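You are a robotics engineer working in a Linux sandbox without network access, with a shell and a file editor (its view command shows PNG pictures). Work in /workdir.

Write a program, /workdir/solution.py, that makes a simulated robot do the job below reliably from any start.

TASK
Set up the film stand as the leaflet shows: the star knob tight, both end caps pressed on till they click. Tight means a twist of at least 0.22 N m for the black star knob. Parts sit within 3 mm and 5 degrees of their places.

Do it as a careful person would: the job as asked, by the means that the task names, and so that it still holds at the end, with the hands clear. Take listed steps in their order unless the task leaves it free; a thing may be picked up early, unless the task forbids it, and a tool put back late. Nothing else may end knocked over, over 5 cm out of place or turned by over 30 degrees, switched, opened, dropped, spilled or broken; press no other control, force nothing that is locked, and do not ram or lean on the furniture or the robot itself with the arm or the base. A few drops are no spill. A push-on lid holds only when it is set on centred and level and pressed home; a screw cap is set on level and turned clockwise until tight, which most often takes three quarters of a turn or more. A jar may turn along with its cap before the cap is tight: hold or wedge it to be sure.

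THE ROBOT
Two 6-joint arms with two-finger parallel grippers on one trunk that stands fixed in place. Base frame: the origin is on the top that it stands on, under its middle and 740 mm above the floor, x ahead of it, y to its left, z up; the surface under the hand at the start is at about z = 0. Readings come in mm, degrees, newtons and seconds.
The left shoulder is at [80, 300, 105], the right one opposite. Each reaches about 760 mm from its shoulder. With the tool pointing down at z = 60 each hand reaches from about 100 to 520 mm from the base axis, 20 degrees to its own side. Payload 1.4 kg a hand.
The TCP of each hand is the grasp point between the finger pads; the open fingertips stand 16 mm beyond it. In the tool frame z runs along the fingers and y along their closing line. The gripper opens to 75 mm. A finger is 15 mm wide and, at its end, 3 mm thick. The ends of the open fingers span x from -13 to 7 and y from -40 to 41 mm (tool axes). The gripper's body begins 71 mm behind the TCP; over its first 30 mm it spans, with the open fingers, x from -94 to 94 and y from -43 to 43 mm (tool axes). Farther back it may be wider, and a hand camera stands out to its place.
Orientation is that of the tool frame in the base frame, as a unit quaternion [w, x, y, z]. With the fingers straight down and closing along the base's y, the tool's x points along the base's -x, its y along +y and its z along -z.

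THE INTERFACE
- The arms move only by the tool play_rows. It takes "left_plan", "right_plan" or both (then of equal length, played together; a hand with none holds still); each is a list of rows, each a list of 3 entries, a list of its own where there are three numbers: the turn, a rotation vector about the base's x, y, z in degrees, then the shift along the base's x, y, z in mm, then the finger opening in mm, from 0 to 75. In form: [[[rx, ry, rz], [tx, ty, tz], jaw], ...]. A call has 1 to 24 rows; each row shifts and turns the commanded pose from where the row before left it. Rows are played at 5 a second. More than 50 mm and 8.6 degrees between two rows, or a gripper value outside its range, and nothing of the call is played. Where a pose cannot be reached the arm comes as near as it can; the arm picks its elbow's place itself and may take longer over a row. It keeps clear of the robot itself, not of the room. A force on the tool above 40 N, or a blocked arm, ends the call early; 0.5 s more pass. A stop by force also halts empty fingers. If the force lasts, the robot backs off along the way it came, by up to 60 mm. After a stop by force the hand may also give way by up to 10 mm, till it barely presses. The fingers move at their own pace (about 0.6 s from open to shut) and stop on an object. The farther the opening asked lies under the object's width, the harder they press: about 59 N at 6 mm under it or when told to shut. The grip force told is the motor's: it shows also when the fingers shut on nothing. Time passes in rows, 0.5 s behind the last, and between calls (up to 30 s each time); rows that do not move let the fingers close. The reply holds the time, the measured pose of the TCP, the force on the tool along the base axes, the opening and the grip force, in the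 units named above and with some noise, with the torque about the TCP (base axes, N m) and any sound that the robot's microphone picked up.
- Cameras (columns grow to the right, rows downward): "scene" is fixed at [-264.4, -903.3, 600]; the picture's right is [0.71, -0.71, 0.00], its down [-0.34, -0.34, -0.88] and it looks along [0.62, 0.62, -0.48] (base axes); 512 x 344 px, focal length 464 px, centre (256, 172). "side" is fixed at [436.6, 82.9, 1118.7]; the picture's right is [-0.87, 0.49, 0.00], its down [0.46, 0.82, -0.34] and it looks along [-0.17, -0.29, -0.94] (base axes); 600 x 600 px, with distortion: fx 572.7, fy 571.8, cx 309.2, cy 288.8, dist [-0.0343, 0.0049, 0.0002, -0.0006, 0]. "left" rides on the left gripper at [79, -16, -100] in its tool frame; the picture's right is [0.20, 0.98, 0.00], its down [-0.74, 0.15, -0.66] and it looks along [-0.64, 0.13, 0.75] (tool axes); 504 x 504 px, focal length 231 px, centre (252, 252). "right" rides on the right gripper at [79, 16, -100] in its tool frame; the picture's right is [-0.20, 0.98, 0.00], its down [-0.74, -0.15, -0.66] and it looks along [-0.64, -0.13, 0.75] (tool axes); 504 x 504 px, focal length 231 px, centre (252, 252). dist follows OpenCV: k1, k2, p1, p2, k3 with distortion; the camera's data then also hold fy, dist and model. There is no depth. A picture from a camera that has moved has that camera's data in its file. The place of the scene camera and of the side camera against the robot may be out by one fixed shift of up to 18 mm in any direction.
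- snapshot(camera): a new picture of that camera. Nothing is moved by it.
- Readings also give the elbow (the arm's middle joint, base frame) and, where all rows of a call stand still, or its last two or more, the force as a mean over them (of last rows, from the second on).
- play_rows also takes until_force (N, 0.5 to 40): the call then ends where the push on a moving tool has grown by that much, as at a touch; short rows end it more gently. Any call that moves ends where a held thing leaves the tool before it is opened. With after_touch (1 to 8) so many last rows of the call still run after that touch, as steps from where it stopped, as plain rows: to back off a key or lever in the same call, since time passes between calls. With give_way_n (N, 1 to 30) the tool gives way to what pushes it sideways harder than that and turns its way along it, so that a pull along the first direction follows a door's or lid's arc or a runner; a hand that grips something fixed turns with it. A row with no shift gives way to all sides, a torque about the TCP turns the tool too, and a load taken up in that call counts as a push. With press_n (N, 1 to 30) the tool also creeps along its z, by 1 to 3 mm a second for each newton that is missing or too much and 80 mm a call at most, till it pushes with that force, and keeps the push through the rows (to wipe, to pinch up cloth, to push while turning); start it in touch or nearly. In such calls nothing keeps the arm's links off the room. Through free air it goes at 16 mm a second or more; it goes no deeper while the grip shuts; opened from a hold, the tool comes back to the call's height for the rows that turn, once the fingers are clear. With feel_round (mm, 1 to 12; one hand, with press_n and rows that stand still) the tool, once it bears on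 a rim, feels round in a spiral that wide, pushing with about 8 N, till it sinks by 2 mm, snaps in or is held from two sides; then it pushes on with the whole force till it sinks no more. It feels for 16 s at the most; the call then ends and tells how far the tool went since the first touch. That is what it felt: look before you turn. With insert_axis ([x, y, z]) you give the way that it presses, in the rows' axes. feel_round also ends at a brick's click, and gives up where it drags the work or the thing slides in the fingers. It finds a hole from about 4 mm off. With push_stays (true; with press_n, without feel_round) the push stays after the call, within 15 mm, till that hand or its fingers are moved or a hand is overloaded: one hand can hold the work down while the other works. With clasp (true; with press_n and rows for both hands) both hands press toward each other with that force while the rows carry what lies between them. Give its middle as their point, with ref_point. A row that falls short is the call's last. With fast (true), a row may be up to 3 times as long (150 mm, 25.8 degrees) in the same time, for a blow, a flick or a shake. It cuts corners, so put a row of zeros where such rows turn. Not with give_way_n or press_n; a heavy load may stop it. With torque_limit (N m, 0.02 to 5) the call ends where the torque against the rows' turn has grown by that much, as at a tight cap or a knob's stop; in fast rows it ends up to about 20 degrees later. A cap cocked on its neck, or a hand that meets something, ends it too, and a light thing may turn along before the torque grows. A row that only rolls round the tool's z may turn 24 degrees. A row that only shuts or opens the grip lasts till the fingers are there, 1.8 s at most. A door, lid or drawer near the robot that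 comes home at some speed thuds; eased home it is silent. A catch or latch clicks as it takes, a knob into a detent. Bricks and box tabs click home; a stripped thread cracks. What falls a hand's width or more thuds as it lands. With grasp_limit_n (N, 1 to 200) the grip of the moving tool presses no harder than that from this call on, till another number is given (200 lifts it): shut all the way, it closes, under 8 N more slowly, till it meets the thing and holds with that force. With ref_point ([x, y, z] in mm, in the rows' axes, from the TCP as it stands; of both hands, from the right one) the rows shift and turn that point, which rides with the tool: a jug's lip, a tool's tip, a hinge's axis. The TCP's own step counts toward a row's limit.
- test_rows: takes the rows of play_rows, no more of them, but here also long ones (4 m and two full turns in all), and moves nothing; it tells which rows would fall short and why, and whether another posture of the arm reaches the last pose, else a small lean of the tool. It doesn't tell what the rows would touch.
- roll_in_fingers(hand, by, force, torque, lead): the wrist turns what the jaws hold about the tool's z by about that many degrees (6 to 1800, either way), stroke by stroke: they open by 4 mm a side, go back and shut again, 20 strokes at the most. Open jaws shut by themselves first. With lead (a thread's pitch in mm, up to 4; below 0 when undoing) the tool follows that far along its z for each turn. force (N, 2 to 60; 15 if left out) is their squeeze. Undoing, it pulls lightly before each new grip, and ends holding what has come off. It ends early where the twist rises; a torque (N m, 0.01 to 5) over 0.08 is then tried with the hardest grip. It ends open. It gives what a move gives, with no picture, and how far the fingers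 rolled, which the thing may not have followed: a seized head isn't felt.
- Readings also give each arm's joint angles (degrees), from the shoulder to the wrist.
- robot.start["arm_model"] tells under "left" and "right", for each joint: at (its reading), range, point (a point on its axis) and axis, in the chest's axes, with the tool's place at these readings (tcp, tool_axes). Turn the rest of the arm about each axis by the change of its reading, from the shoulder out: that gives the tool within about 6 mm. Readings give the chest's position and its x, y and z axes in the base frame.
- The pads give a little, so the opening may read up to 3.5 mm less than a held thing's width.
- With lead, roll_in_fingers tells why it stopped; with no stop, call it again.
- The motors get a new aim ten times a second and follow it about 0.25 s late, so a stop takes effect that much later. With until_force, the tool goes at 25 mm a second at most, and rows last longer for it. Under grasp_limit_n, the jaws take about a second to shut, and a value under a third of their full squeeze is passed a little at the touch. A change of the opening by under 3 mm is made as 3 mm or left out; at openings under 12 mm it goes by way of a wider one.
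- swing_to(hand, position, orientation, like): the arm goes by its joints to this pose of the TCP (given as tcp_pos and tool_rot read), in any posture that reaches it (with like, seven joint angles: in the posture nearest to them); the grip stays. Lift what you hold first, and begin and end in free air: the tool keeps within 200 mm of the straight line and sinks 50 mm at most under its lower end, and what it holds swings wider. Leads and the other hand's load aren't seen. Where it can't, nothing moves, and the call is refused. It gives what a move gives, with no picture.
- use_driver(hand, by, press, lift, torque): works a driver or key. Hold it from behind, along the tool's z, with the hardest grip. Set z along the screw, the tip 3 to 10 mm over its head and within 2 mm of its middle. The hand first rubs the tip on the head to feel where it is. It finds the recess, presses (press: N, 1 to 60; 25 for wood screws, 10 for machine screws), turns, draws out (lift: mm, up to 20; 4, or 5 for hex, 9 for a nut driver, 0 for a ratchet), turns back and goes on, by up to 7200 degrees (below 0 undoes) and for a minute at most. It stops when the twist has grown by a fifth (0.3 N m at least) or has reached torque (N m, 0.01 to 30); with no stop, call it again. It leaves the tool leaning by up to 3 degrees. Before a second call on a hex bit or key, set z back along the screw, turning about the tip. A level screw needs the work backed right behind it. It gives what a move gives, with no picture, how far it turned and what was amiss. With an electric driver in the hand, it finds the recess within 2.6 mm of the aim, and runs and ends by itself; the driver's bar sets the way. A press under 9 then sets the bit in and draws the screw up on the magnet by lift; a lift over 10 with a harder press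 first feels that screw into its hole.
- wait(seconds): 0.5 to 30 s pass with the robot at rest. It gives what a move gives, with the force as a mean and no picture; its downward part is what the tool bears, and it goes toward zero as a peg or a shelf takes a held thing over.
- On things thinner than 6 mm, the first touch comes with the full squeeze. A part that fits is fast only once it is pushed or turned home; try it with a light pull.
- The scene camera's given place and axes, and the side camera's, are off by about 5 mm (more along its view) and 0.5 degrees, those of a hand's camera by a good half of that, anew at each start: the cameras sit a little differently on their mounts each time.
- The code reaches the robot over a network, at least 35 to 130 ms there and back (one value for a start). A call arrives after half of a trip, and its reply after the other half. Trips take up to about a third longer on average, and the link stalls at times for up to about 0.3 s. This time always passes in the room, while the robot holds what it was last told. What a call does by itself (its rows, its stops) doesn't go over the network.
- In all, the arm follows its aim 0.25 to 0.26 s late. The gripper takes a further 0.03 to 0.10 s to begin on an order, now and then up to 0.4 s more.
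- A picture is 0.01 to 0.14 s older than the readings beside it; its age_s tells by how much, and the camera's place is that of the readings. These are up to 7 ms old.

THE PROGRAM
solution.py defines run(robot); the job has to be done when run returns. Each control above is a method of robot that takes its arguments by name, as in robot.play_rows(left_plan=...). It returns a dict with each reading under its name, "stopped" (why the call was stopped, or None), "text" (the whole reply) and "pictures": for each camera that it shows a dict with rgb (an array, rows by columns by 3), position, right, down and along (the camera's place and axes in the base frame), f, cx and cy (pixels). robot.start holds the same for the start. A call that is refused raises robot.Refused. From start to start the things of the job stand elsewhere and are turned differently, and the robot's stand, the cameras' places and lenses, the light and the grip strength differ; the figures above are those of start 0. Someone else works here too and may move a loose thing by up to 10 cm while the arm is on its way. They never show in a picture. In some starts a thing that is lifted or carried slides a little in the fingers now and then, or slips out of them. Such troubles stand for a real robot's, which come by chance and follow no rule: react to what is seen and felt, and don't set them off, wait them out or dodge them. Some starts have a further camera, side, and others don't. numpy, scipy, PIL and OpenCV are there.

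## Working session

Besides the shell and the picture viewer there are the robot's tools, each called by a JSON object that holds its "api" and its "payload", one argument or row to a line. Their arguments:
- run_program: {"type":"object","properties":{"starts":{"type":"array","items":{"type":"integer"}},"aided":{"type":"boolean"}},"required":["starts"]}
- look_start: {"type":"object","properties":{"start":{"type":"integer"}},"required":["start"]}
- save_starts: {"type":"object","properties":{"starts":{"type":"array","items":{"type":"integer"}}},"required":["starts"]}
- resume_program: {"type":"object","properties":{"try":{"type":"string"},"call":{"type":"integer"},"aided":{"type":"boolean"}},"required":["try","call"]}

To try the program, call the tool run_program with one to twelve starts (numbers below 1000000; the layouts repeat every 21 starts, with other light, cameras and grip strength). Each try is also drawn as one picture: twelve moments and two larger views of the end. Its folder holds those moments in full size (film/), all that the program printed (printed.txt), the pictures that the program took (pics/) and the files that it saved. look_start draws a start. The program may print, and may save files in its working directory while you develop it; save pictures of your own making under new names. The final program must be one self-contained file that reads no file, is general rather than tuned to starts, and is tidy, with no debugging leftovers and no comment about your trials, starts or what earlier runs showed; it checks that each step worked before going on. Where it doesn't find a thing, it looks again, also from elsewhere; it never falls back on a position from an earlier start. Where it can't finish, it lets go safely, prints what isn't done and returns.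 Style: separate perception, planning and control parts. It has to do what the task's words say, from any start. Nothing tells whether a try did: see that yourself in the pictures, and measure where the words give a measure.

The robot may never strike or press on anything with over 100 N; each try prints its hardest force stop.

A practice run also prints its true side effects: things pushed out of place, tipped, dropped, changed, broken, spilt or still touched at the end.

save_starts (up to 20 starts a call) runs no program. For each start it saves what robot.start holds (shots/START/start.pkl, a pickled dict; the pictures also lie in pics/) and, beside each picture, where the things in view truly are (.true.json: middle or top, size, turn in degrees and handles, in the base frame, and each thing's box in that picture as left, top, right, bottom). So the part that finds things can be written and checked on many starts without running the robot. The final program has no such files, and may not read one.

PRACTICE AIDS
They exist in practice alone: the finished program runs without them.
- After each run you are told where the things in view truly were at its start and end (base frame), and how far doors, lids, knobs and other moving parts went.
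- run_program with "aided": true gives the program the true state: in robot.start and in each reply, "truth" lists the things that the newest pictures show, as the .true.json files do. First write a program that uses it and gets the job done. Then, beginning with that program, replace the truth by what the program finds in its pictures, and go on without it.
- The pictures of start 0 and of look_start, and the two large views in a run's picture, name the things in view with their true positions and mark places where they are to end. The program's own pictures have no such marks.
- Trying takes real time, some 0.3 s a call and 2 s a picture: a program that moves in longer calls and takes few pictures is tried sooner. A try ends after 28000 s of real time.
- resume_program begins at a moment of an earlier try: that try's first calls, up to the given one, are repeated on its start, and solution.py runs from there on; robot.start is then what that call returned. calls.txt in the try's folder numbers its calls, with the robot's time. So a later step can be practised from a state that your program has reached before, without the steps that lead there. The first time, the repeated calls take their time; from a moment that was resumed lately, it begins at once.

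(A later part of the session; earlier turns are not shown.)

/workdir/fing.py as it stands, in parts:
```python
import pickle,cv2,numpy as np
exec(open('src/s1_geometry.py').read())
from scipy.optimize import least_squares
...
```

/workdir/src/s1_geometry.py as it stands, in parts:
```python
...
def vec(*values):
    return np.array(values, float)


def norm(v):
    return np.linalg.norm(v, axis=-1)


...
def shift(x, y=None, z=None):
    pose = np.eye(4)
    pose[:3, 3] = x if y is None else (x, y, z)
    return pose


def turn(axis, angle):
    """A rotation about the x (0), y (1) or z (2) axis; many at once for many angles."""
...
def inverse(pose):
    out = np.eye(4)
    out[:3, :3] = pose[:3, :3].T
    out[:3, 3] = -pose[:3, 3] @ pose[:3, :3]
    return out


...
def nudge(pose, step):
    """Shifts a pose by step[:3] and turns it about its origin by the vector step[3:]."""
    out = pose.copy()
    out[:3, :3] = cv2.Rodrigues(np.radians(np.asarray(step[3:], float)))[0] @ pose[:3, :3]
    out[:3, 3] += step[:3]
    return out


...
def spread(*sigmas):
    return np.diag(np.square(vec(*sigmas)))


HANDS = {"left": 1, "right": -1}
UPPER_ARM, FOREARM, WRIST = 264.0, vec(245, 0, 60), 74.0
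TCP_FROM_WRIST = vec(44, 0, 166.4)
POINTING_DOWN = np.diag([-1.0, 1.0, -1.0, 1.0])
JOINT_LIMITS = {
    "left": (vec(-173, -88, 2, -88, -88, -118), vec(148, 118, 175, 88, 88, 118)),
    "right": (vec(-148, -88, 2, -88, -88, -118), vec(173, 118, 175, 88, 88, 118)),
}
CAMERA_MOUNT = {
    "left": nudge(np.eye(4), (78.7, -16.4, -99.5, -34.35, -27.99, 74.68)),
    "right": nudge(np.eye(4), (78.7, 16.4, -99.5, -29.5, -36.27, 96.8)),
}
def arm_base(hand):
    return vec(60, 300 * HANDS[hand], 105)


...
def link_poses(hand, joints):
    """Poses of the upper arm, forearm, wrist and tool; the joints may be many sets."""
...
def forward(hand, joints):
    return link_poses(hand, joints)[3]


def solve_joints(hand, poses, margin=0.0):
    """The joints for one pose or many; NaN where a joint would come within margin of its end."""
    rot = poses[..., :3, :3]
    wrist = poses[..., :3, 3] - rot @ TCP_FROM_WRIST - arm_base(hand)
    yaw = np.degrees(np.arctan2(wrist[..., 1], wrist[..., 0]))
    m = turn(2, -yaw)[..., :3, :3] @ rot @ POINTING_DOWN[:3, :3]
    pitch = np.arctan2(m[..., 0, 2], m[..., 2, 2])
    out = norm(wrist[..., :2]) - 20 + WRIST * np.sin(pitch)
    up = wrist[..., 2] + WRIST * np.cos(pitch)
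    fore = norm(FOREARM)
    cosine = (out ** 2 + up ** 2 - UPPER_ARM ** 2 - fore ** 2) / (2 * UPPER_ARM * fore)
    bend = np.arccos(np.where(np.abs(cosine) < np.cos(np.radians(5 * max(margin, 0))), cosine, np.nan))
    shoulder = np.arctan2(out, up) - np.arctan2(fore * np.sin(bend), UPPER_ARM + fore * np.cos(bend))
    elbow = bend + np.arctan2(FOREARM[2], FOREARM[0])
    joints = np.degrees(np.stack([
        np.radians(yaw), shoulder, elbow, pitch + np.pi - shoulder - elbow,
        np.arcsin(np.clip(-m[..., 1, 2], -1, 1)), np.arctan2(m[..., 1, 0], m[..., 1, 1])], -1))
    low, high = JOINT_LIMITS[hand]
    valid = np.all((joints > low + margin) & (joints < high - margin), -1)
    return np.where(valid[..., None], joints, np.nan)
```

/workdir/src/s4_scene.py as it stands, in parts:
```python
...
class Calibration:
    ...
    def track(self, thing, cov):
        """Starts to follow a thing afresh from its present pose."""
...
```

```bash
cd /workdir && cat src/s3_vision.py
```

```text
# ======================================================================================
# Perception: fitting shapes to pictures
# ======================================================================================

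def sample(image, pixels, method=cv2.INTER_LINEAR):
    """The image's values at a two-dimensional array of pixel positions."""
    return cv2.remap(image, pixels.astype(np.float32), None, method, borderMode=cv2.BORDER_REPLICATE)


class Picture:
    """A hand camera's picture with its edges and colours, and how the arm stood for it."""

    def __init__(self, hand, data, joints, jaw):
        self.hand, self.joints, self.jaw = hand, joints, jaw
        self.rgb = np.asarray(data["rgb"])
        self.focal, self.centre = data["f"], vec(data["cx"], data["cy"]) - 0.5
        self.size = vec(*self.rgb.shape[1::-1])
        self.masks = {}

    @cached_property
    def slopes(self):
        """Gradients of brightness and of two colour differences, against the local brightness."""
        mix = np.float32([[0.3, 0.5, 0.2], [-0.8, 1.6, -0.8], [0.7, 0, -0.7]])
        image = cv2.GaussianBlur(cv2.transform(self.rgb.astype(np.float32), mix), (0, 0), 0.6)
        level = cv2.GaussianBlur(image[..., 0], (0, 0), 6)[..., None] + 40
        return [cv2.Scharr(image, -1, dx, 1 - dx) / (32 * level) for dx in (1, 0)]

    @cached_property
    def edge_field(self):
        """Edge strength from 0 to 1 as a vector that turns twice as fast as the edge."""
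        gx, gy = self.slopes
        doubled = np.dstack([(gx * gx - gy * gy).sum(2), 2 * (gx * gy).sum(2)])
        return doubled / (norm(doubled)[..., None] + 0.035 ** 2)

    @cached_property
    def tones(self):
        """Logarithmic brightness, greenness and warmth."""
        mix = np.float32([[0.3, 0.5, 0.2], [-0.5, 1, -0.5], [0.5, 0, -0.5]])
        return cv2.transform(np.log(cv2.GaussianBlur(self.rgb.astype(np.float32), (0, 0), 0.8) + 4), mix)

    def pixels(self, points):
        """Where points given in the camera's axes appear."""
        return points[..., :2] / np.maximum(points[..., 2:], 1) * self.focal + self.centre

    def rays(self, pixels):
        flat = (pixels - self.centre) / self.focal
        return np.concatenate([flat, np.ones_like(flat[..., :1])], -1)

    def inside(self, pixels, border=3):
        return np.all((pixels > border) & (pixels < self.size - 1 - border), -1)

    def nearest_edges(self, pixels, normals, reach):
        """How far along each normal the best edge lies, and how clear it is from 0 to 1."""
        steps = np.arange(-reach - 1, reach + 1.01, 0.5)
        line = pixels[:, None] + normals[:, None] * steps[:, None]
        gx, gy = (sample(slope, line, cv2.INTER_CUBIC) for slope in self.slopes)
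        nx, ny = normals.T[:, :, None, None]
        across, lengthwise = norm(gx * nx + gy * ny), norm(gx * ny - gy * nx)
        before, here, after = across[:, :-2], across[:, 1:-1], across[:, 2:]
        power = np.maximum(here ** 2 - 3 * lengthwise[:, 1:-1] ** 2, 0)
        clear = (here >= before) * (here >= after) * power / (power + 0.02 ** 2)
        best = (clear * here ** 0.5 * np.exp(-(steps[1:-1] / reach) ** 2)).argmax(1)
        a, b, c, clear = (v[np.arange(len(best)), best] for v in (before, here, after, clear))
        return steps[best + 1] + 0.25 * np.clip((c - a) / (2 * b - a - c + 1e-9), -1, 1), clear


@dataclass
class View:
    """A picture with its camera's place, the colour masks for it and what may hide things in it."""
    picture: Picture
    camera: np.ndarray
    table_tone: np.ndarray
    screens: list = field(default_factory=list)

    def mask(self, colour):
        masks = self.picture.masks
        if colour not in masks:
            masks[colour] = colour_mask(self.picture, self.table_tone, colour)
        return masks[colour]

    def pixels(self, points):
        return self.picture.pixels(apply(inverse(self.camera), points))

    def ground(self, pixels, height):
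        """Where the rays through pixels come down to a height."""
        rays = self.picture.rays(pixels) @ self.camera[:3, :3].T
        drop = (height - self.camera[2, 3]) / np.minimum(rays[..., 2:], -0.02)
        return self.camera[:3, 3] + rays * drop

    def open_to(self, points):
        """Which points lie in the picture and are hidden by none of the screens."""
        eye = self.camera[:3, 3]
        shown = self.picture.inside(self.pixels(points))
        for shape, pose, swell in self.screens:
            if shown.any():
                shown[shown] = shape.entry(
                    apply(inverse(pose), eye), (points[shown] - eye) @ pose[:3, :3], swell) > 1
        return shown


class Outline:
    """The edges of a shape as a view would show them, and how they move when it is nudged."""

    def __init__(self, view, shape, pose, most=160):
        eye = apply(inverse(pose), view.camera[:3, 3])
        edges = shape.edges
        facing = np.einsum("nij,nj->ni", edges[:, 2:], eye - edges[:, 0]) > 0
        bend = (edges[:, 2] * edges[:, 3]).sum(1)
        border = facing[:, 0] != facing[:, 1]
        keep = border | (facing.all(1) & ((bend < 0.6) | (bend > 0.99999)))
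        edges, border = edges[keep], border[keep]
        rays = edges[:, 0] - eye
        length = norm(np.cross(rays, edges[:, 1])) / norm(rays) ** 2 * view.picture.focal
        count = np.cumsum(length) // max(2.0, length.sum() / (1.5 * most))
        keep = np.diff(count, prepend=-1) > 0
        edges, border, rays = edges[keep], border[keep], rays[keep]
        entry = shape.entry(eye, rays, -0.25)
        points, outer = apply(pose, edges[:, 0]), border & np.isinf(entry)
        shown = entry > 1
        if shape.smooth:
            shown &= outer | np.all(edges[:, 2] == edges[:, 3], 1)
        keep = shown & view.open_to(points)
        self.share, self.outer = keep.sum() / max(1, shown.sum()), outer[keep]
        edges, rays, points = edges[keep], rays[keep], points[keep]
        normals = np.cross(rays, edges[:, 1])
        normals *= np.where((normals * edges[:, 2:].sum(1)).sum(1) < 0, -1, 1)[:, None]
        normals = (normals @ pose[:3, :3].T @ view.camera[:3, :3])[:, :2]
        self.normals = normals / (norm(normals)[:, None] + 1e-9)
        self.points, self.pixels = points, view.pixels(points)
        arms = points - pose[:3, 3]
        moves = [np.broadcast_to(axis, arms.shape) for axis in np.eye(3)]
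        moves += [np.radians(np.cross(axis, arms)) for axis in np.eye(3)]
        self.motion = np.stack([view.pixels(points + move * 0.01) - self.pixels for move in moves], -1) * 100

    def scores(self, view, steps, colour, blur):
        """How well edges and colour agree with the outline after each of the steps."""
        pixels = self.pixels + np.einsum("nik,sk->sni", self.motion, steps)
        low = np.maximum(pixels.min((0, 1)) - 8, 0).astype(int).clip(0, view.picture.size.astype(int) - 4)
        high = np.maximum(pixels.max((0, 1)) + 9, low + 4).astype(int)

        def soften(image):
            return cv2.GaussianBlur(image[low[1]:high[1], low[0]:high[0]], (0, 0), blur)

        nx, ny = self.normals.T
        doubled = sample(soften(view.picture.edge_field), pixels - low)
        score = doubled[..., 0] * (nx * nx - ny * ny) + doubled[..., 1] * 2 * nx * ny
        if colour and self.outer.any():
            mask, step = soften(view.mask(colour)), self.normals * (1.5 + blur / 2)
            score += self.outer * (sample(mask, pixels - low - step) - 0.7 * sample(mask, pixels - low + step))
        return score.mean(1)


@dataclass
class Fit:
    """A shape's pose in one view. Support is the share of its outline that the picture confirms."""
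    pose: np.ndarray
    cov: np.ndarray
    support: float = 0.0
    tint: float = 0.0
    share: float = 0.0
    count: int = 0

    @property
    def quality(self):
        return self.support * self.tint


def search_pose(view, shape, colour, pose, cov):
    """Draws poses from the prior and narrows in on those that match the picture best."""
    random = np.random.default_rng(0)
    weights, step, scatter = np.linalg.inv(cov), np.zeros(6), cov
    for _ in range(6):
        outline = Outline(view, shape, nudge(pose, step), most=70)
        if len(outline.pixels) < 8:
            break
        wander = np.sqrt(np.einsum("nik,kl,nil->n", outline.motion, scatter, outline.motion).mean())
        if wander < 0.9:
            break
        trials = random.standard_normal((900 if wander > 5 else 300, 6)) @ np.linalg.cholesky(scatter).T * 1.4
        trials[0] = 0
        scores = outline.scores(view, trials, colour, np.clip(wander / 4, 0.7, 3))
        scores -= 0.006 * np.einsum("si,ij,sj->s", trials + step, weights, trials + step)
        best = trials[np.argsort(-scores)[:12]]
        scatter = 0.5 * np.cov(best.T) + 0.12 * scatter
        step = step + best[0]
    return step


def fit_pose(view, shape, colour, pose, cov, search=True):
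    """The most likely pose of a shape, given a prior pose, its covariance and the view."""
    step = np.r_[search_pose(view, shape, colour, pose, cov) if search else np.zeros(6), 0]
    prior = block_diag(np.linalg.inv(cov), 1 / 0.15 ** 2)
    for reach in (2.5, 2.0, 1.5, 1.5):
        outline = Outline(view, shape, nudge(pose, step[:6]))
        if len(outline.pixels) < 8:
            return Fit(pose, cov)
        offsets, clear = view.picture.nearest_edges(outline.pixels, outline.normals, reach)
        slopes = np.c_[np.einsum("ni,nik->nk", outline.normals, outline.motion), outline.outer]
        offsets, change = offsets - step[6] * outline.outer, np.zeros(7)
        for scale in (reach / 2, reach / 3, reach / 4):
            weights = clear / (1 + ((offsets - slopes @ change) / scale) ** 2) ** 2 / 0.4 ** 2
            information = slopes.T @ (slopes * weights[:, None]) + prior
            change = np.linalg.solve(information, slopes.T @ (weights * offsets) - prior @ step)
        step += change
    agreed = (np.abs(offsets - slopes @ change) < 0.8) & (clear > 0.35)
    tint = 1.0
    if colour and outline.outer.any():
        tint = sample(view.mask(colour), (outline.pixels - 2 * outline.normals)[None, outline.outer]).mean()
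    return Fit(nudge(pose, step[:6]), np.linalg.inv(information)[:6, :6],
               agreed.mean(), float(tint), outline.share, len(agreed))


def colour_mask(picture, table_tone, colour):
    """Marks the pixels of a colour, judged against the table's tone so that the light drops out."""
    level, green, warm = np.moveaxis(picture.tones - np.float32([0, *table_tone]), -1, 0)
    like_table = (np.abs(green) < 0.05) & (np.abs(warm) < 0.09)
    light = level - np.percentile(level[like_table] if like_table.sum() > 2000 else level, 70)
    tests = {
        "table": lambda: like_table & (light > -1.0),
        "blue": lambda: (warm < -0.2) & (green < 0.15),
        "red": lambda: (green < -0.35) & (warm > 0.15),
        "yellow": lambda: (warm > 0.35) & (green > 0.03),
        "brown": lambda: (warm > 0.2) & (green < -0.03) & (green > -0.35),
        "green": lambda: (green > 0.17) & (warm < 0.25) & (light > -1.6),
        "black": lambda: light < -0.85,
        "paper": lambda: (green < -0.06) & (green > -0.25) & (np.abs(warm) < 0.25) & (light > -0.3),
        "pale": lambda: (green < -0.045) & (green > -0.25) & (np.abs(warm) < 0.2) & (light > -1.0),
    }
    return tests[colour]().astype(np.float32)
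```

```bash
cd /workdir && cat src/s4_scene.py
```

```text
# ======================================================================================
# Perception: calibration and the state of the table
# ======================================================================================

class Calibration:
    """A Kalman filter over the arms' joint offsets and camera mounts, and the poses of some things."""

    ARM_ERRORS = spread(1, 1, 1, 1, 1, 1, 2.3, 2.3, 2.3, 0.25, 0.25, 0.25)
    PICTURE_ERRORS = spread(0.05, 0.06, 0.05, 0.05, 0.05, 0.05, 0.15, 0.15, 0.15, 0.03, 0.03, 0.03)
    SHAPE_ERRORS = spread(0.2, 0.2, 0.2, 0.15, 0.15, 0.15)

    def __init__(self):
        self.errors = {hand: np.zeros(12) for hand in HANDS}
        self.things = []
        self.cov = block_diag(self.ARM_ERRORS, self.ARM_ERRORS)

    def tool(self, hand, joints):
        return forward(hand, joints + self.errors[hand][:6])

    def camera(self, picture, extra=0):
        errors = self.errors[picture.hand] + extra
        return forward(picture.hand, picture.joints + errors[:6]) @ nudge(CAMERA_MOUNT[picture.hand], errors[6:])

    def span(self, owner):
        if owner in HANDS:
            return slice(0, 12) if owner == "left" else slice(12, 24)
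        first = 24 + 6 * self.things.index(owner)
        return slice(first, first + 6)

    def track(self, thing, cov):
        """Starts to follow a thing afresh from its present pose."""
        if thing not in self.things:
            self.things.append(thing)
            self.cov = block_diag(self.cov, cov)
        span = self.span(thing)
        self.cov[span, :] = self.cov[:, span] = 0
        self.cov[span, span] = cov

    def slopes(self, picture, pose):
        """How a pose seems to move in a picture with each of the arm's errors."""
        camera = self.camera(picture)
        return np.array([difference(camera @ inverse(self.camera(picture, step)) @ pose, pose)
                         for step in np.eye(12) * 0.01]).T * 100

    def doubt(self, picture, pose, thing=None, in_hand=False):
        """How a pose as seen in a picture depends on the filter's state, and its covariance."""
        slopes = self.slopes(picture, pose)
        if in_hand:
            slopes[:, :6] = 0
        rows = np.zeros((6, len(self.cov)))
        rows[:, self.span(picture.hand)] = slopes
        if thing:
            rows[:, self.span(thing)] = np.eye(6)
        return rows, rows @ self.cov @ rows.T + slopes @ self.PICTURE_ERRORS @ slopes.T + self.SHAPE_ERRORS

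    def learn(self, rows, cov, pose, fit):
        """Takes in a fit that was made from the prior (pose, cov), unless it is far-fetched."""
        step, weights = difference(fit.pose, pose), np.linalg.inv(cov)
        if step @ weights @ step > 40:
            return False
        gain = self.cov @ rows.T @ weights
        change = gain @ step
        self.cov = self.cov - gain @ (cov - fit.cov) @ gain.T
        for hand in HANDS:
            self.errors[hand] += change[self.span(hand)]
        for thing in self.things:
            thing.pose = nudge(thing.pose, change[self.span(thing)])
        return True


def table_tone(pictures):
    """The table's greenness and warmth in a camera: the commonest tone among the pale greens."""
    tones = np.vstack([picture.tones[:220:4, ::4].reshape(-1, 3) for picture in pictures])
    tones = tones[(tones[:, 0] > np.log(70)) & (tones[:, 1] > 0.1) & (tones[:, 1] < 0.25), 1:]
    tone = np.median(tones, 0) if len(tones) else vec(0.155, 0.02)
    for _ in range(3):
        near = tones[np.all(np.abs(tones - tone) < (0.03, 0.06), 1)]
        tone = np.median(near, 0) if len(near) else tone
    return tone


class Scene:
    """What is known of the table: the stand, the leaflet, the wall, the parts and the free room."""

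    def __init__(self):
        self.calibration = Calibration()
        self.tones = {}
        self.stand = self.leaflet = self.wall = None
        self.things = []

    def view(self, picture, without=(), held=()):
        """A picture with all that may hide things in it; held things come as (kind, pose in the tool)."""
        tool, jaw = self.calibration.tool(picture.hand, picture.joints), round(picture.jaw)
        screens = [(fingers(jaw), tool, 1.2), (palm(jaw), tool, 2.0), (ROBOT_FEET, np.eye(4), 0.0)]
        screens += [(kind.shape, tool @ pose, 1.5) for kind, pose in held]
        if self.leaflet and self.leaflet not in without:
            screens.append((LEAFLET_BULK, self.leaflet.pose, 2.0))
        screens += [(thing.kind.shape, thing.pose, 1.0) for thing in [self.stand] + self.things
                    if thing and thing not in without]
        return View(picture, self.calibration.camera(picture), self.tones[picture.hand], screens)

    def calibrate_on_fingers(self, picture):
        tool, jaw = self.calibration.tool(picture.hand, picture.joints), round(picture.jaw, 1)
        view = View(picture, self.calibration.camera(picture), self.tones[picture.hand], [(palm(round(jaw)), tool, 2.0)])
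        rows, cov = self.calibration.doubt(picture, tool, in_hand=True)
        fit = fit_pose(view, fingers(jaw), "black", tool, cov)
        return fit.support > 0.5 and self.calibration.learn(rows, cov, tool, fit)

    def observe(self, picture, thing, held=(), least=0.45):
        """Refines a tracked thing and the calibration by a picture. Gives the fit if it is sound."""
        view = self.view(picture, without=[thing], held=held)
        if view.open_to(apply(thing.pose, thing.kind.shape.corners)).mean() < 0.1:
            return None
        rows, cov = self.calibration.doubt(picture, thing.pose, thing)
        fit = fit_pose(view, thing.kind.shape, thing.kind.colour, thing.pose, cov)
        if fit.quality < least or fit.share < 0.3:
            return None
        seen = inverse(view.camera) @ fit.pose
        if not self.calibration.learn(rows, cov, thing.pose, fit):
            return None
        fit.pose = self.calibration.camera(picture) @ seen
        return fit

    def find_stand(self, pictures):
        """Tries each patch of blue as the stand, and calibrates both arms on the best."""
        best = Fit(None, None)
        for picture in pictures:
            view = self.view(picture)
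            count, labels = cv2.connectedComponents(cv2.erode(view.mask("blue"), None).astype(np.uint8))
            for label in np.flatnonzero(np.bincount(labels.ravel())[1:] > 1200) + 1:
                points = view.ground(np.argwhere(labels == label)[::5, ::-1].astype(float), 11)
                middle, sides, yaw = cv2.minAreaRect(points[:, :2].astype(np.float32))
                if not (90 < min(sides) < 170 and 170 < max(sides) < 290 and norm(vec(*middle)) < 750):
                    continue
                for half_turn in (0, 180):
                    pose = shift(*middle, 0) @ turn(2, yaw + half_turn + 90 * (sides[0] > sides[1]))
                    cov = self.calibration.doubt(picture, pose)[1] + spread(8, 8, 1, 0.1, 0.1, 3)
                    fit = fit_pose(view, STAND.shape, "blue", pose, cov)
                    if fit.quality * fit.share > best.quality * best.share:
                        best, best_picture = fit, picture
        if best.quality * best.share < 0.45:
            return False
        self.stand = Thing(STAND, shift(*best.pose[:2, 3], 0) @ turn(2, heading(best.pose[:, 0])))
        self.calibration.track(self.stand, spread(15, 15, 0.2, 0.05, 0.05, 3))
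        for picture in sorted(pictures, key=lambda p: (p is not best_picture, self.range_to(p, self.stand.place))):
            if self.view(picture, [self.stand]).open_to(apply(self.stand.pose, STAND.shape.corners[:8])).mean() > 0.45:
                self.observe(picture, self.stand, least=0.55)
        return True

    def range_to(self, picture, point):
        return norm(self.calibration.camera(picture)[:3, 3] - point)

    def find_leaflet(self, pictures):
        """The leaflet stands behind the stand; its paper must fill the board in all pictures."""
        views = [self.view(picture) for picture in pictures]
        spans = np.linspace(-0.98, 0.98, 12), np.linspace(0.02, 0.98, 9)
        board = np.array([(210 * u, -96 + 139 * v, 265 * v) for u in spans[0] for v in spans[1]])
        fringe = np.array([(u, -96 + 139 * v, 265 * v) for u in (-228, 228) for v in spans[1]]
                          + [(210 * u, y, z) for u in spans[0] for y, z in ((-112, 0), (52, 280))])

        def agreement(poses):
            total = 0
            for view in views:
                paper = cv2.morphologyEx(view.mask("paper"), cv2.MORPH_CLOSE, np.ones((9, 9)))[:260] * 2 - 1
                paper = cv2.copyMakeBorder(paper[1:, 1:], 1, 1, 1, 1, cv2.BORDER_CONSTANT)
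                total = total + sample(paper, view.pixels(apply(poses, board))).mean(1)
                total = total - 0.5 * sample(np.maximum(paper, 0), view.pixels(apply(poses, fringe))).mean(1)
            return total

        pose, random = self.stand.pose @ shift(260, 0, 0) @ turn(2, -90), np.random.default_rng(0)
        for scatter in (60, 25, 10, 4):
            poses = np.array([nudge(pose, step * scatter * vec(1, 1, 0, 0, 0, 0.15))
                              for step in random.standard_normal((500, 6))] + [pose])
            pose = poses[agreement(poses).argmax()]
        fits = [fit_pose(view, LEAFLET.shape, "paper", pose, spread(6, 6, 1, 0.3, 0.3, 1.5)) for view in views]
        fits = [fit for fit in fits if fit.quality > 0.35 and fit.share > 0.4]
        if fits:
            step = np.median([difference(fit.pose, pose) for fit in fits], 0)
            self.leaflet = Thing(LEAFLET, nudge(pose, step * vec(1, 1, 0, 0, 0, 1)))
        return bool(fits)

    def seeds(self, view, kind):
        """Places where a patch of a kind's colour, not yet accounted for, suggests such a thing."""
        pixels = np.argwhere(cv2.morphologyEx(view.mask(kind.colour), cv2.MORPH_OPEN, np.ones((2, 2)))[::2, ::2])
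        pixels = pixels[:, ::-1] * 2.0
        points = view.ground(pixels, kind.height * 0.6)
        near = (norm(points - view.camera[:3, 3]) < 700) & self.near_table(points)
        pixels, points = pixels[near], points[near]
        keep = view.open_to(points) & view.open_to(view.ground(pixels, 0.3 * kind.height + 13))
        patches = np.zeros(view.picture.rgb.shape[:2], np.uint8)[::2, ::2].copy()
        patches[tuple(pixels[keep, ::-1].astype(int).T // 2)] = 1
        count, labels = cv2.connectedComponents(patches)
        for label in range(1, count):
            patch = np.argwhere(labels == label)[:, ::-1] * 2.0
            if len(patch) < 4:
                continue
            middle = view.ground(patch.mean(0), kind.height * 0.6)
            outline = view.pixels(kind.shape.corners + middle * (1, 1, 0))
            ratio = 4 * len(patch) / cv2.contourArea(cv2.convexHull(outline.astype(np.float32)))
            if 0.25 < ratio < 1.7:
                yield view.ground(patch, kind.height * 0.6)
            elif 1.7 <= ratio < 8:
                groups = kmeans2(patch, patch[np.linspace(0, len(patch) - 1, round(ratio)).astype(int)], minit="matrix")[1]
                yield from (view.ground(patch[groups == group], kind.height * 0.6) for group in np.unique(groups))

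    def near_table(self, points):
        """Within the arms' reach and this side of the wall."""
        reach = np.min([norm((points - arm_base(hand))[..., :2]) for hand in HANDS], 0)
        return (reach < 780) & (points[..., 0] > -120) & (self.wall_distance(points) > 10)

    def wall_distance(self, points):
        return self.wall - points @ self.stand.pose[:3, 0]

    def guesses(self, kind, points):
        """Poses, with their covariances, in which a thing may lie where the points are."""
        x, y = points[:, :2].mean(0)
        yaw = heading(np.linalg.svd(points[:, :2] - (x, y), full_matrices=False)[2][0])
        doubt = 4 + 0.2 * max(kind.shape.radius, kind.height / 2)
        yield (shift(x, y, 2) @ turn(2, yaw),
               spread(doubt, doubt, 4, 0.3, 0.3, 20 if kind.symmetry else 0.3))
        if kind is ROLLER:
            yield None, None

    def confirm(self, kind, pose, views, known=None):
        """Follows a guess through the views, nearest first. Gives the thing, rated by its best views."""
        cov = spread(3, 3, 4, 0.3, 0.3, 4 if kind.symmetry or pose[2, 2] < 0.5 else 0.3)
        thing, marks = Thing(kind, pose), []
        for view in sorted(views, key=lambda v: norm(v.camera[:3, 3] - pose[:3, 3])):
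            if len(marks) >= 4 or view.open_to(apply(thing.pose, kind.shape.corners[::5])).mean() < 0.6:
                continue
            blur = self.calibration.doubt(view.picture, thing.pose)[1] * 0.3 + spread(1, 1, 0.5, 0.1, 0.1, 0.3)
            fit = fit_pose(view, kind.shape, kind.colour, thing.pose, cov + blur)
            marks.append(fit.quality)
            if fit.quality > 0.35:
                gain = cov @ np.linalg.inv(cov + blur)
                thing.pose = nudge(thing.pose, gain @ difference(fit.pose, thing.pose))
                cov = cov - gain @ (cov + blur - fit.cov) @ gain.T
        thing.quality = float(np.sum(sorted(marks)[-3:]) / (min(len(marks), 3) + 0.3))
        return thing

    def find_parts(self, pictures, kinds=LOOSE_KINDS):
        for kind in kinds:
            views = [self.view(picture) for picture in pictures]
            found = []
            for view in views:
                for points in self.seeds(view, kind):
                    for pose, cov in self.guesses(kind, points):
                        if pose is None or any(norm(t.middle - apply(pose, UP * kind.height / 2)) < 12 and t.quality > 0.5 for t in found):
                            continue
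                        fit = fit_pose(view, kind.shape, kind.colour, pose, cov)
                        if fit.quality > 0.3 and fit.share > 0.5 and not any(
                                norm(t.place - fit.pose[:3, 3]) < 6 for t in found):
                            found.append(self.confirm(kind, fit.pose, views))
            self.candidates = getattr(self, 'candidates', []) + found
            for thing in sorted(found, key=lambda t: -t.quality):
                same = [t for t in self.things if t.kind is kind]
                if thing.quality > 0.3 and len(same) < kind.count and all(norm(t.middle - thing.middle) > 15 for t in same):
                    self.things.append(thing)

    def map_table(self, pictures):
        """Notes where bare table is seen, and from that how far off the wall is."""
        self.cells = np.stack(np.meshgrid(np.arange(-150, 950, 5.0), np.arange(-900, 900, 5.0), [0.0],
                                          indexing="ij"), -1)[:, :, 0]
        self.bare = np.zeros(self.cells.shape[:2], bool)
        for picture in pictures:
            view = self.view(picture)
            seen = sample(cv2.erode(view.mask("table"), None), view.pixels(self.cells)) > 0.9
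            seen &= (norm(self.cells - view.camera[:3, 3]) < 800) & picture.inside(view.pixels(self.cells))
            self.bare |= seen
        patches = ndimage.label(ndimage.binary_opening(self.bare, iterations=2))[0]
        main = patches == np.bincount(patches[patches > 0]).argmax()
        self.wall = np.percentile(self.cells[main] @ self.stand.pose[:3, 0], 99.8)
```

```bash
cd /workdir && cat dev.py truth.py t6.py t8.py all.sh build.py xlib.py solution.py; cat t10.py
```

```text
import build,pickle,glob,sys,time
from sol import *
from kin import q2R
from mont import mont
from truth import truth
np.set_printoptions(suppress=True,precision=2,linewidth=200)
def campose(d):
    C=np.array([d['right'],d['down'],d['along']]).T; u,_,v=np.linalg.svd(C); T=np.eye(4); T[:3,:3]=u@v; T[:3,3]=d['position']; return T
def toolpose(r,h):
    W=np.eye(4); W[:3,:3]=q2R(r[h+'_tool_rot']); W[:3,3]=r[h+'_tcp_pos']; return W
def loadlog(f):
    log=pickle.load(open(f,'rb')); st=log[0][1]; M={h:inverse(toolpose(st,h))@campose(st['pictures'][h]) for h in HANDS}; out=[]; last=st
    for tag,r,_ in log:
        if 'left_tcp_pos' in r: last=r
        for h in HANDS:
            if h in r.get('pictures',{}):
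                d=r['pictures'][h]; out.append(Picture(h,d,solve_joints(h,campose(d)@inverse(M[h]),-5),last[h+'_gripper_width']))
    return out
def survey(i): return loadlog(glob.glob(f'/workdir/runs/01[01]_start{i}/log.pkl')[0])
def draw(view,shape,pose,k=4,pad=14,size=None,im=None):
    o=Outline(view,shape,pose,most=300)
    if len(o.pixels)==0: return np.zeros((50,50,3),np.uint8)
    lo=np.maximum(o.pixels.min(0)-pad,0).astype(int); hi=np.minimum(o.pixels.max(0)+pad,503).astype(int)
    if size: k=size/max(hi-lo)
    c=cv2.resize(view.picture.rgb[lo[1]:hi[1],lo[0]:hi[0],::-1],None,fx=k,fy=k,interpolation=cv2.INTER_CUBIC)
    for p,ou in zip(o.pixels,o.outer): cv2.circle(c,tuple((((p-lo+.5)*k-.5)*16).astype(int).tolist()),14,(255,0,255) if ou else (255,255,0),-1,cv2.LINE_AA,4)
    return c
import json,glob,numpy as np
def truth(i):
    T={}
    for s in (i%21,i%21+21):
      for f in glob.glob(f'/workdir/shots/{s}/pics/*.true.json'):
        for t in json.load(open(f))['things']:
            if not any(k[0]==t['name'] and np.linalg.norm(np.subtract(k[1],t['centre']))<6 for k in T): T[(t['name'],tuple(t['centre']))]=t
    return list(T.values())

_t=truth
def truth(i):
    T=_t(i); X={13:(605,282,-94),14:(622,-282,-92),20:(629,-272,-90)}.get(i%21)
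    return T+([dict(name='leaflet',centre=[X[0],X[1],133],yaw=X[2],tilt=0)] if X and not any(t['name']=='leaflet' for t in T) else [])
from dev import *
def setup(i,log=True):
    P=survey(i); S=Scene(); t=time.time()
    for h in HANDS: S.tones[h]=table_tone([p for p in P if p.hand==h])
    ok=[S.calibrate_on_fingers(p) for p in P[:2]]; P=P[2:]
    n=[0]; o=S.observe
    def ob(*a,**k):
        r=o(*a,**k); n.append((a[0].hand[0] if r else '-')); return r
    S.observe=ob
    a=S.find_stand(P); S.observe=o; t1=time.time(); b=S.find_leaflet(P)
    L=[t for t in truth(i) if t['name']=='leaflet'][0]
    if log: print(i,ok,''.join(n[1:]),S.stand.place[:2].round(),round(heading(S.stand.pose[:,0]),1),b and (S.leaflet.place[:2]-L['centre'][:2]).round(),b and round(heading(S.leaflet.pose[:,0])-L['yaw'],1),b and apply(inverse(S.stand.pose),S.leaflet.place)[:2].round(),S.tones['left'],f'{t1-t:.1f} {time.time()-t1:.1f}',flush=True)
    return S,P
if __name__=='__main__':
    for i in map(int,sys.argv[1:]): setup(i)
from t6 import *
def check(i,S):
    o=[];E=[]
    for t in truth(i):
        if t['name']=='leaflet': continue
        c=[x for x in S.things if x.kind.name==t['name']]; x=min(c,key=lambda x:norm(x.middle-t['centre'])) if c else None
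        nm=t['name'].split()[-1] if 'plug' not in t['name'] else t['name'][:3]
        if x is None or norm(x.middle-t['centre'])>25: o.append(f"MISS-{nm}{t['centre'][:2]}")
        else:
            E.append(x.middle-t['centre'])
            if x.quality<.6 or abs(E[-1][2])>4: o.append(f'{nm}:{x.quality:.2f},dz{E[-1][2]:.0f}')
    for x in S.candidates:
        if x.quality>.3 and not any(t['name']==x.kind.name and norm(x.middle-t['centre'])<25 for t in truth(i)): o.append(f"{'FALSE' if x in S.things else 'alt'}-{x.kind.name.split()[-1]}{x.middle[:2].round()}:{x.quality:.2f}")
    return ' '.join(o)+f' | err {np.mean(E,0).round()} max {norm(np.array(E)).max():.0f}'
if __name__=='__main__':
  for i in map(int,sys.argv[1:]):
    S,P=setup(i,False); t=time.time(); S.map_table(P); S.find_parts(P); print(i,check(i,S),f'{time.time()-t:.0f}s',flush=True)
export OMP_NUM_THREADS=1 OPENBLAS_NUM_THREADS=1; python build.py; (python -W ignore $1 0 1 2 3 4 5 6 7 8 9 10 > o1 2>&1 & sleep 1; python -W ignore $1 11 12 13 14 15 16 17 18 19 20 >o2 2>&1; wait); cat o1 o2
import glob,sys
def text(): return ''.join(open(f).read() for f in sorted(glob.glob('/workdir/src/s*.py')))
open('/workdir/sol.py','w').write(text())
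import numpy as np, pickle
from kin import *
CAMP={'left':np.array([78.7,-16.4,-99.5]),'right':np.array([78.7,16.4,-99.5])}
CAMR={'left':rv([-34.35,-27.99,74.68]),'right':rv([-29.5,-36.27,96.8])}
class X:
    def __init__(s,robot):
        s.r=robot; s.last=robot.start; s.log=[('start',robot.start,None)]
        s.cmd={h:[np.array(robot.start[h+'_tcp_pos'],float),q2R(robot.start[h+'_tool_rot'])] for h in SIDE}
        s.jaw={h:75. for h in SIDE}; s.verbose=True
    def pos(s,h): return np.array(s.last[h+'_tcp_pos'],float)
    def rot(s,h): return q2R(s.last[h+'_tool_rot'])
    def q(s,h): return fromread(h,s.last[h+'_joint angles'])
    def rec(s,tag,r):
        s.log.append((tag,r,{h:[a.copy() for a in s.cmd[h]] for h in SIDE})); 
        if 'left_tcp_pos' in r: s.last=r
        return r
    def path(s,h,poses,rest=0,**kw):
        rows=[];p0,R0=s.cmd[h]
        for p,R in poses:
            rows.append([list(rvec(R@R0.T)),list(p-p0),s.jaw[h]]); p0,R0=p,R
        rows+=[[[0,0,0],[0,0,0],s.jaw[h]]]*rest
        s.cmd[h]=[p0,R0]
        for i in range(0,len(rows),24):
            r=s.rec('move',s.r.play_rows(**{h+'_plan':rows[i:i+24]},**kw))
            if r['stopped']: print('STOP',r['stopped']); break
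        odd=[l for l in r['text'].split('\n') if not l.startswith(('time_s','left_','right_','chest')) and 'joints allow' not in l]
        if s.verbose or odd: print('move',h,p0.round(1),'err',(s.pos(h)-p0).round(1),rvec(s.rot(h)@R0.T).round(1),'F',r[h+'_ft_force'],'M',r[h+'_moment'],'w',r[h+'_gripper_width'],r[h+'_gripper_force'],'t',r['time_s'],odd)
        return r
    def move(s,h,p,R=None,jaw=None,step=30,rest=0,**kw):
        p0,R0=s.cmd[h]; R=R0 if R is None else R; p=np.array(p,float)
        if jaw is not None: s.jaw[h]=jaw
        v=rvec(R@R0.T); n=int(max(1,np.ceil(np.linalg.norm(p-p0)/step),np.ceil(np.linalg.norm(v)/7)))
        return s.path(h,[(p0+(p-p0)*k/n,rv(v*k/n)@R0) for k in range(1,n+1)],rest,**kw)
    def jmove(s,h,q,rest=0,**kw):
        q0=ik(h,*s.cmd[h],margin=-5); n=1
        while True:
            P=[fk(h,q0+(q-q0)*k/n) for k in range(n+1)]
            if all(np.linalg.norm(a[0]-b[0])<40 and np.linalg.norm(rvec(a[1]@b[1].T))<8 for a,b in zip(P,P[1:])): break
            n+=1
        return s.path(h,P[1:],rest,**kw)
    def snap(s,c):
        return s.rec('snap_'+c,s.r.snapshot(camera=c))
    def save(s,n): pickle.dump(s.log,open(n,'wb'))
import sys; sys.path.insert(0,'/workdir')
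from xlib import *
def run(robot):
    x=X(robot); x.verbose=False
    P=[-25,88,86,0]
    tight={'right':x.pos('right')[0]<320 and x.pos('right')[1]>-400,'left':x.pos('left')[1]<250}
    for h in SIDE:
        im=robot.start['pictures'][h]['rgb'][:200].astype(float); blue=((im[...,2]>1.55*im[...,0])&(im[...,2]>1.15*im[...,1])).mean()
        x.move(h,x.pos(h)+([0,0,35] if blue>.03 else [-30,45*SIDE[h],0]))
        q=x.q(h); x.jmove(h,np.array([q[0],*P,q[5]]))
        x.jaw[h]=10
        x.jmove(h,np.array([0,*P,SIDE[h]*90.]))
    for h in SIDE:
        s=-SIDE[h]
        for ro,B in((-90,(0,25,50,75)),(90,(60,35,10)+(() if tight[h] else (-15,-40,-65))),(-90,() if tight[h] else (-25,))):
            for b in B:
                x.jmove(h,np.array([s*b,*P,s*ro]),rest=1); x.snap(h)
        x.jmove(h,np.array([0,*P,SIDE[h]*90.]))
    x.save('log.pkl')
from dev import *
from scipy.optimize import least_squares
HOME=vec(0,25,72,83,0,0); A=[]
for i in (1,2,4,5,8,10,14,0):
    O,E=pickle.load(open(f'view/ba{i}.pkl','rb'))
    for h in HANDS:
        L=[o for o in O if o[0]==h]
        if len(L)<24: continue
        def res(x,w):
            r=[]; c=forward(h,HOME)[:3,3]-forward(h,HOME+x[:6])[:3,3]
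            for _,q,X,uv in L:
                C=shift(c)@nudge(shift(arm_base(h)),x[12:18])@shift(-arm_base(h))@forward(h,q+x[:6])@nudge(CAMERA_MOUNT[h],x[6:12]); u=apply(inverse(C),X); r.append((u[:2]/u[2]*(230.7+x[18])+251.5-uv)/.4)
            return np.r_[np.ravel(r),x[:6]/[1,1,1,3,2,2],(x[6:12]-E[h][6:])/[.4,.4,.4,.2,.2,.2],x[12:]*w]
        o=''
        for w in (1e3,vec(.2,.2,.2,1e3,1e3,1e3,1e3),vec(.2,.2,.2,1,1,1e3,1e3),vec(.2,.2,.2,1e3,1e3,1e3,.3)):
            r=least_squares(res,np.zeros(19),args=(w,),loss='soft_l1'); o+=f' | {np.median(np.abs(r.fun[:-19]))*.4*1.48:.2f} {r.x[12:][np.ones(7)*w<10].round(1)}'
            if len(o)<45: q=r.x[:6].round(1)
        print(i,h[0],len(L),q,o)
```

View /workdir/start0/pics/000_side.png

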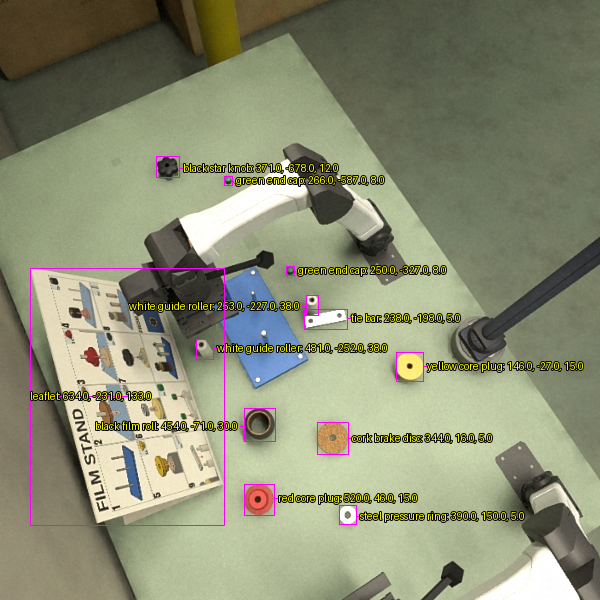

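View /workdir/start0/pics/000_scene.png

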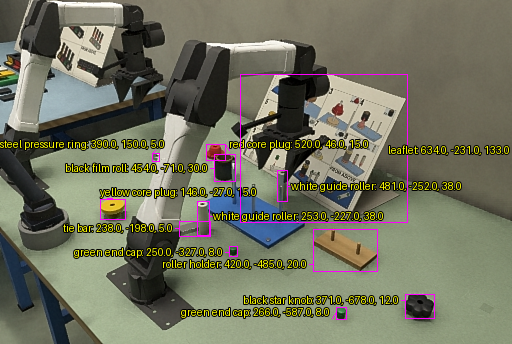

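```bash
cd /workdir && python - <<'E'
import re
s=open('src/s4_scene.py').read()
a=s.index('class Calibration:'); b=s.index('    def track(self')
s=s[:a]+'''class Calibration:
    """A Kalman filter over the errors of both arms and the poses of some things.

    An arm's errors are six joint offsets, a shift of the whole arm and a nudge of its camera.
    The joint offsets turn the tool but do not shift it at the arm's home posture.
    """

    HOME = vec(0, 25, 72, 83, 0, 0)
    ARM_ERRORS = spread(1, 0.7, 0.7, 2.7, 1.5, 1.5, 2, 2.5, 2.5, 2.3, 2.3, 2.3, 0.25, 0.25, 0.25)
    PICTURE_ERRORS = spread(0.06, 0.08, 0.06, 0.06, 0.06, 0.06, 0.1, 0.1, 0.1, 0.1, 0.1, 0.1, 0.03, 0.03, 0.03)
    SHAPE_ERRORS = spread(0.2, 0.2, 0.2, 0.15, 0.15, 0.15)

    def __init__(self):
        self.errors = {hand: np.zeros(15) for hand in HANDS}
        self.things = []
        self.cov = block_diag(self.ARM_ERRORS, self.ARM_ERRORS)

    def offset(self, hand, errors):
        read, true = forward(hand, [self.HOME, self.HOME + errors[:6]])[:, :3, 3]
        return shift(read - true + errors[6:9])

    def links(self, hand, joints, extra=0):
        """Where the arm's links truly are at these readings."""
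        errors = self.errors[hand] + extra
        offset = self.offset(hand, errors)
        return [offset @ link for link in link_poses(hand, joints + errors[:6])]

    def tool(self, hand, joints):
        return self.links(hand, joints)[3]

    def joints(self, hand, poses, margin=2.0):
        """The readings at which the tool truly has these poses; NaN where out of reach."""
        errors = self.errors[hand]
        joints = solve_joints(hand, inverse(self.offset(hand, errors)) @ poses) - errors[:6]
        return within_limits(hand, joints, margin)

    def camera(self, picture, extra=0):
        mount = nudge(CAMERA_MOUNT[picture.hand], (self.errors[picture.hand] + extra)[9:])
        return self.links(picture.hand, picture.joints, extra)[3] @ mount

    def span(self, owner):
        if owner in HANDS:
            return slice(0, 15) if owner == "left" else slice(15, 30)
        first = 30 + 6 * self.things.index(owner)
        return slice(first, first + 6)

'''+s[b:]
s=s.replace("np.eye(12) * 0.01","np.eye(15) * 0.01").replace("slopes[:, :6] = 0","slopes[:, :9] = 0")
open('src/s4_scene.py','w').write(s)
s=open('src/s1_geometry.py').read()
a=s.index('def solve_joints')
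s=s[:a]+'''def solve_joints(hand, poses):
    """The joints for one pose or many; NaN where the arm is too short."""
    rot = poses[..., :3, :3]
    wrist = poses[..., :3, 3] - rot @ TCP_FROM_WRIST - arm_base(hand)
    yaw = np.arctan2(wrist[..., 1], wrist[..., 0])
    m = turn(2, -np.degrees(yaw))[..., :3, :3] @ rot @ POINTING_DOWN[:3, :3]
    pitch = np.arctan2(m[..., 0, 2], m[..., 2, 2])
    out = norm(wrist[..., :2]) - 20 + WRIST * np.sin(pitch)
    up = wrist[..., 2] + WRIST * np.cos(pitch)
    fore = norm(FOREARM)
    cosine = (out ** 2 + up ** 2 - UPPER_ARM ** 2 - fore ** 2) / (2 * UPPER_ARM * fore)
    bend = np.arccos(np.where(np.abs(cosine) < 1, cosine, np.nan))
    shoulder = np.arctan2(out, up) - np.arctan2(fore * np.sin(bend), UPPER_ARM + fore * np.cos(bend))
    elbow = bend + np.arctan2(FOREARM[2], FOREARM[0])
    return np.degrees(np.stack([
        yaw, shoulder, elbow, pitch + np.pi - shoulder - elbow,
        np.arcsin(np.clip(-m[..., 1, 2], -1, 1)), np.arctan2(m[..., 1, 0], m[..., 1, 1])], -1))


def within_limits(hand, joints, margin):
    """The joints, or NaN where one of them comes within the margin of its end."""
    low, high = JOINT_LIMITS[hand]
    return np.where(np.all((joints > low + margin) & (joints < high - margin), -1)[..., None], joints, np.nan)
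'''
s=s.replace('''    "left": (vec(-173, -88, 2, -88, -88, -118), vec(148, 118, 175, 88, 88, 118)),
    "right": (vec(-148, -88, 2, -88, -88, -118), vec(173, 118, 175, 88, 88, 118)),''','''    "left": (vec(-173, -88, 24, -88, -88, -118), vec(148, 118, 175, 88, 88, 118)),
    "right": (vec(-148, -88, 24, -88, -88, -118), vec(173, 118, 175, 88, 88, 118)),''')
open('src/s1_geometry.py','w').write(s)
E
sed -i 's/inverse(M\[h\]),-5)/inverse(M[h]))/' dev.py
time bash all.sh t8.py
```

```text
0 disc:0.52,dz-0 roll:0.53,dz-5 MISS-holder[420.0, -485.0] alt-knob[266. 973.]:0.33 alt-knob[364. 964.]:0.34 alt-roller[ 551. -203.]:0.31 | err [ 3.  1. -1.] max 9 24s
1 red:0.69,dz-7 roll:0.49,dz-8 ring:0.46,dz-3 roller:0.53,dz1 roller:0.48,dz3 holder:0.58,dz-2 | err [ 0. -1. -1.] max 9 20s
2 roll:0.68,dz-7 roller:0.44,dz0 MISS-roller[384.0, 134.0] knob:0.77,dz6 | err [ 2. -1. -0.] max 10 22s
3 roll:0.31,dz-5 roller:0.58,dz-1 holder:0.30,dz-0 alt-roller[511. -72.]:0.31 alt-roller[502. -81.]:0.32 | err [ 1. -2. -1.] max 5 19s
4 roll:0.61,dz-5 roller:0.46,dz0 alt-roller[220. 160.]:0.32 alt-roller[220. 156.]:0.32 | err [ 1.  1. -1.] max 6 19s
5 roll:0.61,dz-9 MISS-roller[390.0, 258.0] roller:0.47,dz0 holder:0.49,dz0 FALSE-roller[ 356. -227.]:0.31 | err [ 1.  1. -1.] max 12 18s
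6 roll:0.56,dz-6 ring:0.81,dz-5 roller:0.56,dz-0 roller:0.36,dz1 holder:0.40,dz-1 alt-knob[264. 965.]:0.36 | err [ 1.  0. -1.] max 7 21s
7 ring:0.55,dz-1 roller:0.41,dz-1 roller:0.38,dz3 holder:0.42,dz-4 | err [ 1.  0. -0.] max 5 18s
8 red:0.80,dz-5 roll:0.49,dz-3 ring:0.51,dz0 roller:0.50,dz-2 roller:0.45,dz-2 knob:0.75,dz5 alt-roller[ 381. -232.]:0.32 | err [ 1. -1. -2.] max 6 18s
9 red:0.68,dz-9 roll:0.34,dz-4 yel:0.69,dz-4 ring:0.70,dz-4 roller:0.60,dz1 roller:0.37,dz1 knob:0.73,dz4 holder:0.40,dz-2 | err [ 0.  2. -2.] max 11 17s
10 roll:0.49,dz-3 yel:0.77,dz5 MISS-roller[257.0, -227.0] roller:0.48,dz-2 bar:0.59,dz-1 holder:0.37,dz-2 alt-bar[577. 194.]:0.32 alt-bar[ 259. -230.]:0.55 alt-ring[515.  90.]:0.35 | err [ 2. -2. -1.] max 7 21s
11 roll:0.52,dz-6 roller:0.60,dz0 holder:0.35,dz-0 alt-roll[427. 923.]:0.30 alt-roller[566. 113.]:0.31 | err [ 1. -2. -1.] max 7 26s
12 disc:0.36,dz-0 roll:0.61,dz-5 roller:0.61,dz-4 knob:0.73,dz-4 holder:0.41,dz-6 alt-roll[714. 709.]:0.33 alt-bar[510.  -6.]:0.77 | err [ 1. -3. -2.] max 7 17s
13 roll:0.53,dz-5 ring:0.51,dz0 roller:0.45,dz-1 MISS-roller[363.0, 10.0] bar:0.49,dz1 MISS-holder[427.0, 33.0] | err [ 0.  1. -1.] max 7 21s
14 disc:0.50,dz-2 red:0.79,dz-5 roll:0.53,dz-6 ring:0.76,dz-4 MISS-roller[376.0, -312.0] MISS-bar[522.0, -667.0] MISS-holder[420.0, -485.0] alt-knob[ 273. 1027.]:0.33 FALSE-bar[657. -76.]:0.49 | err [ 3.  1. -2.] max 7 21s
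15 roll:0.67,dz-8 ring:0.46,dz-2 roller:0.52,dz1 roller:0.50,dz2 holder:0.58,dz-1 | err [ 0. -2. -1.] max 10 16s
16 roll:0.64,dz-5 roller:0.49,dz-1 roller:0.36,dz-10 holder:0.45,dz-5 alt-roller[584.  76.]:0.33 alt-roller[567.  57.]:0.33 | err [ 1.  4. -2.] max 16 19s
17 roll:0.48,dz-1 MISS-roller[352.0, -188.0] MISS-holder[569.0, -329.0] | err [ 2. -0. -1.] max 8 20s
18 MISS-roll[228.0, 291.0] holder:0.42,dz-0 | err [ 3.  2. -1.] max 5 25s
19 red:0.73,dz-6 roll:0.46,dz-4 MISS-roller[403.0, 205.0] cap:0.91,dz-5 alt-knob[740. 283.]:0.44 | err [ 1. -0. -2.] max 8 18s
20 red:0.81,dz5 roll:0.46,dz-5 ring:0.55,dz-1 MISS-roller[319.0, -266.0] holder:0.45,dz1 | err [1. 1. 0.] max 7 23s
real	4m17.863s
user	8m11.179s
sys	0m2.381s
```

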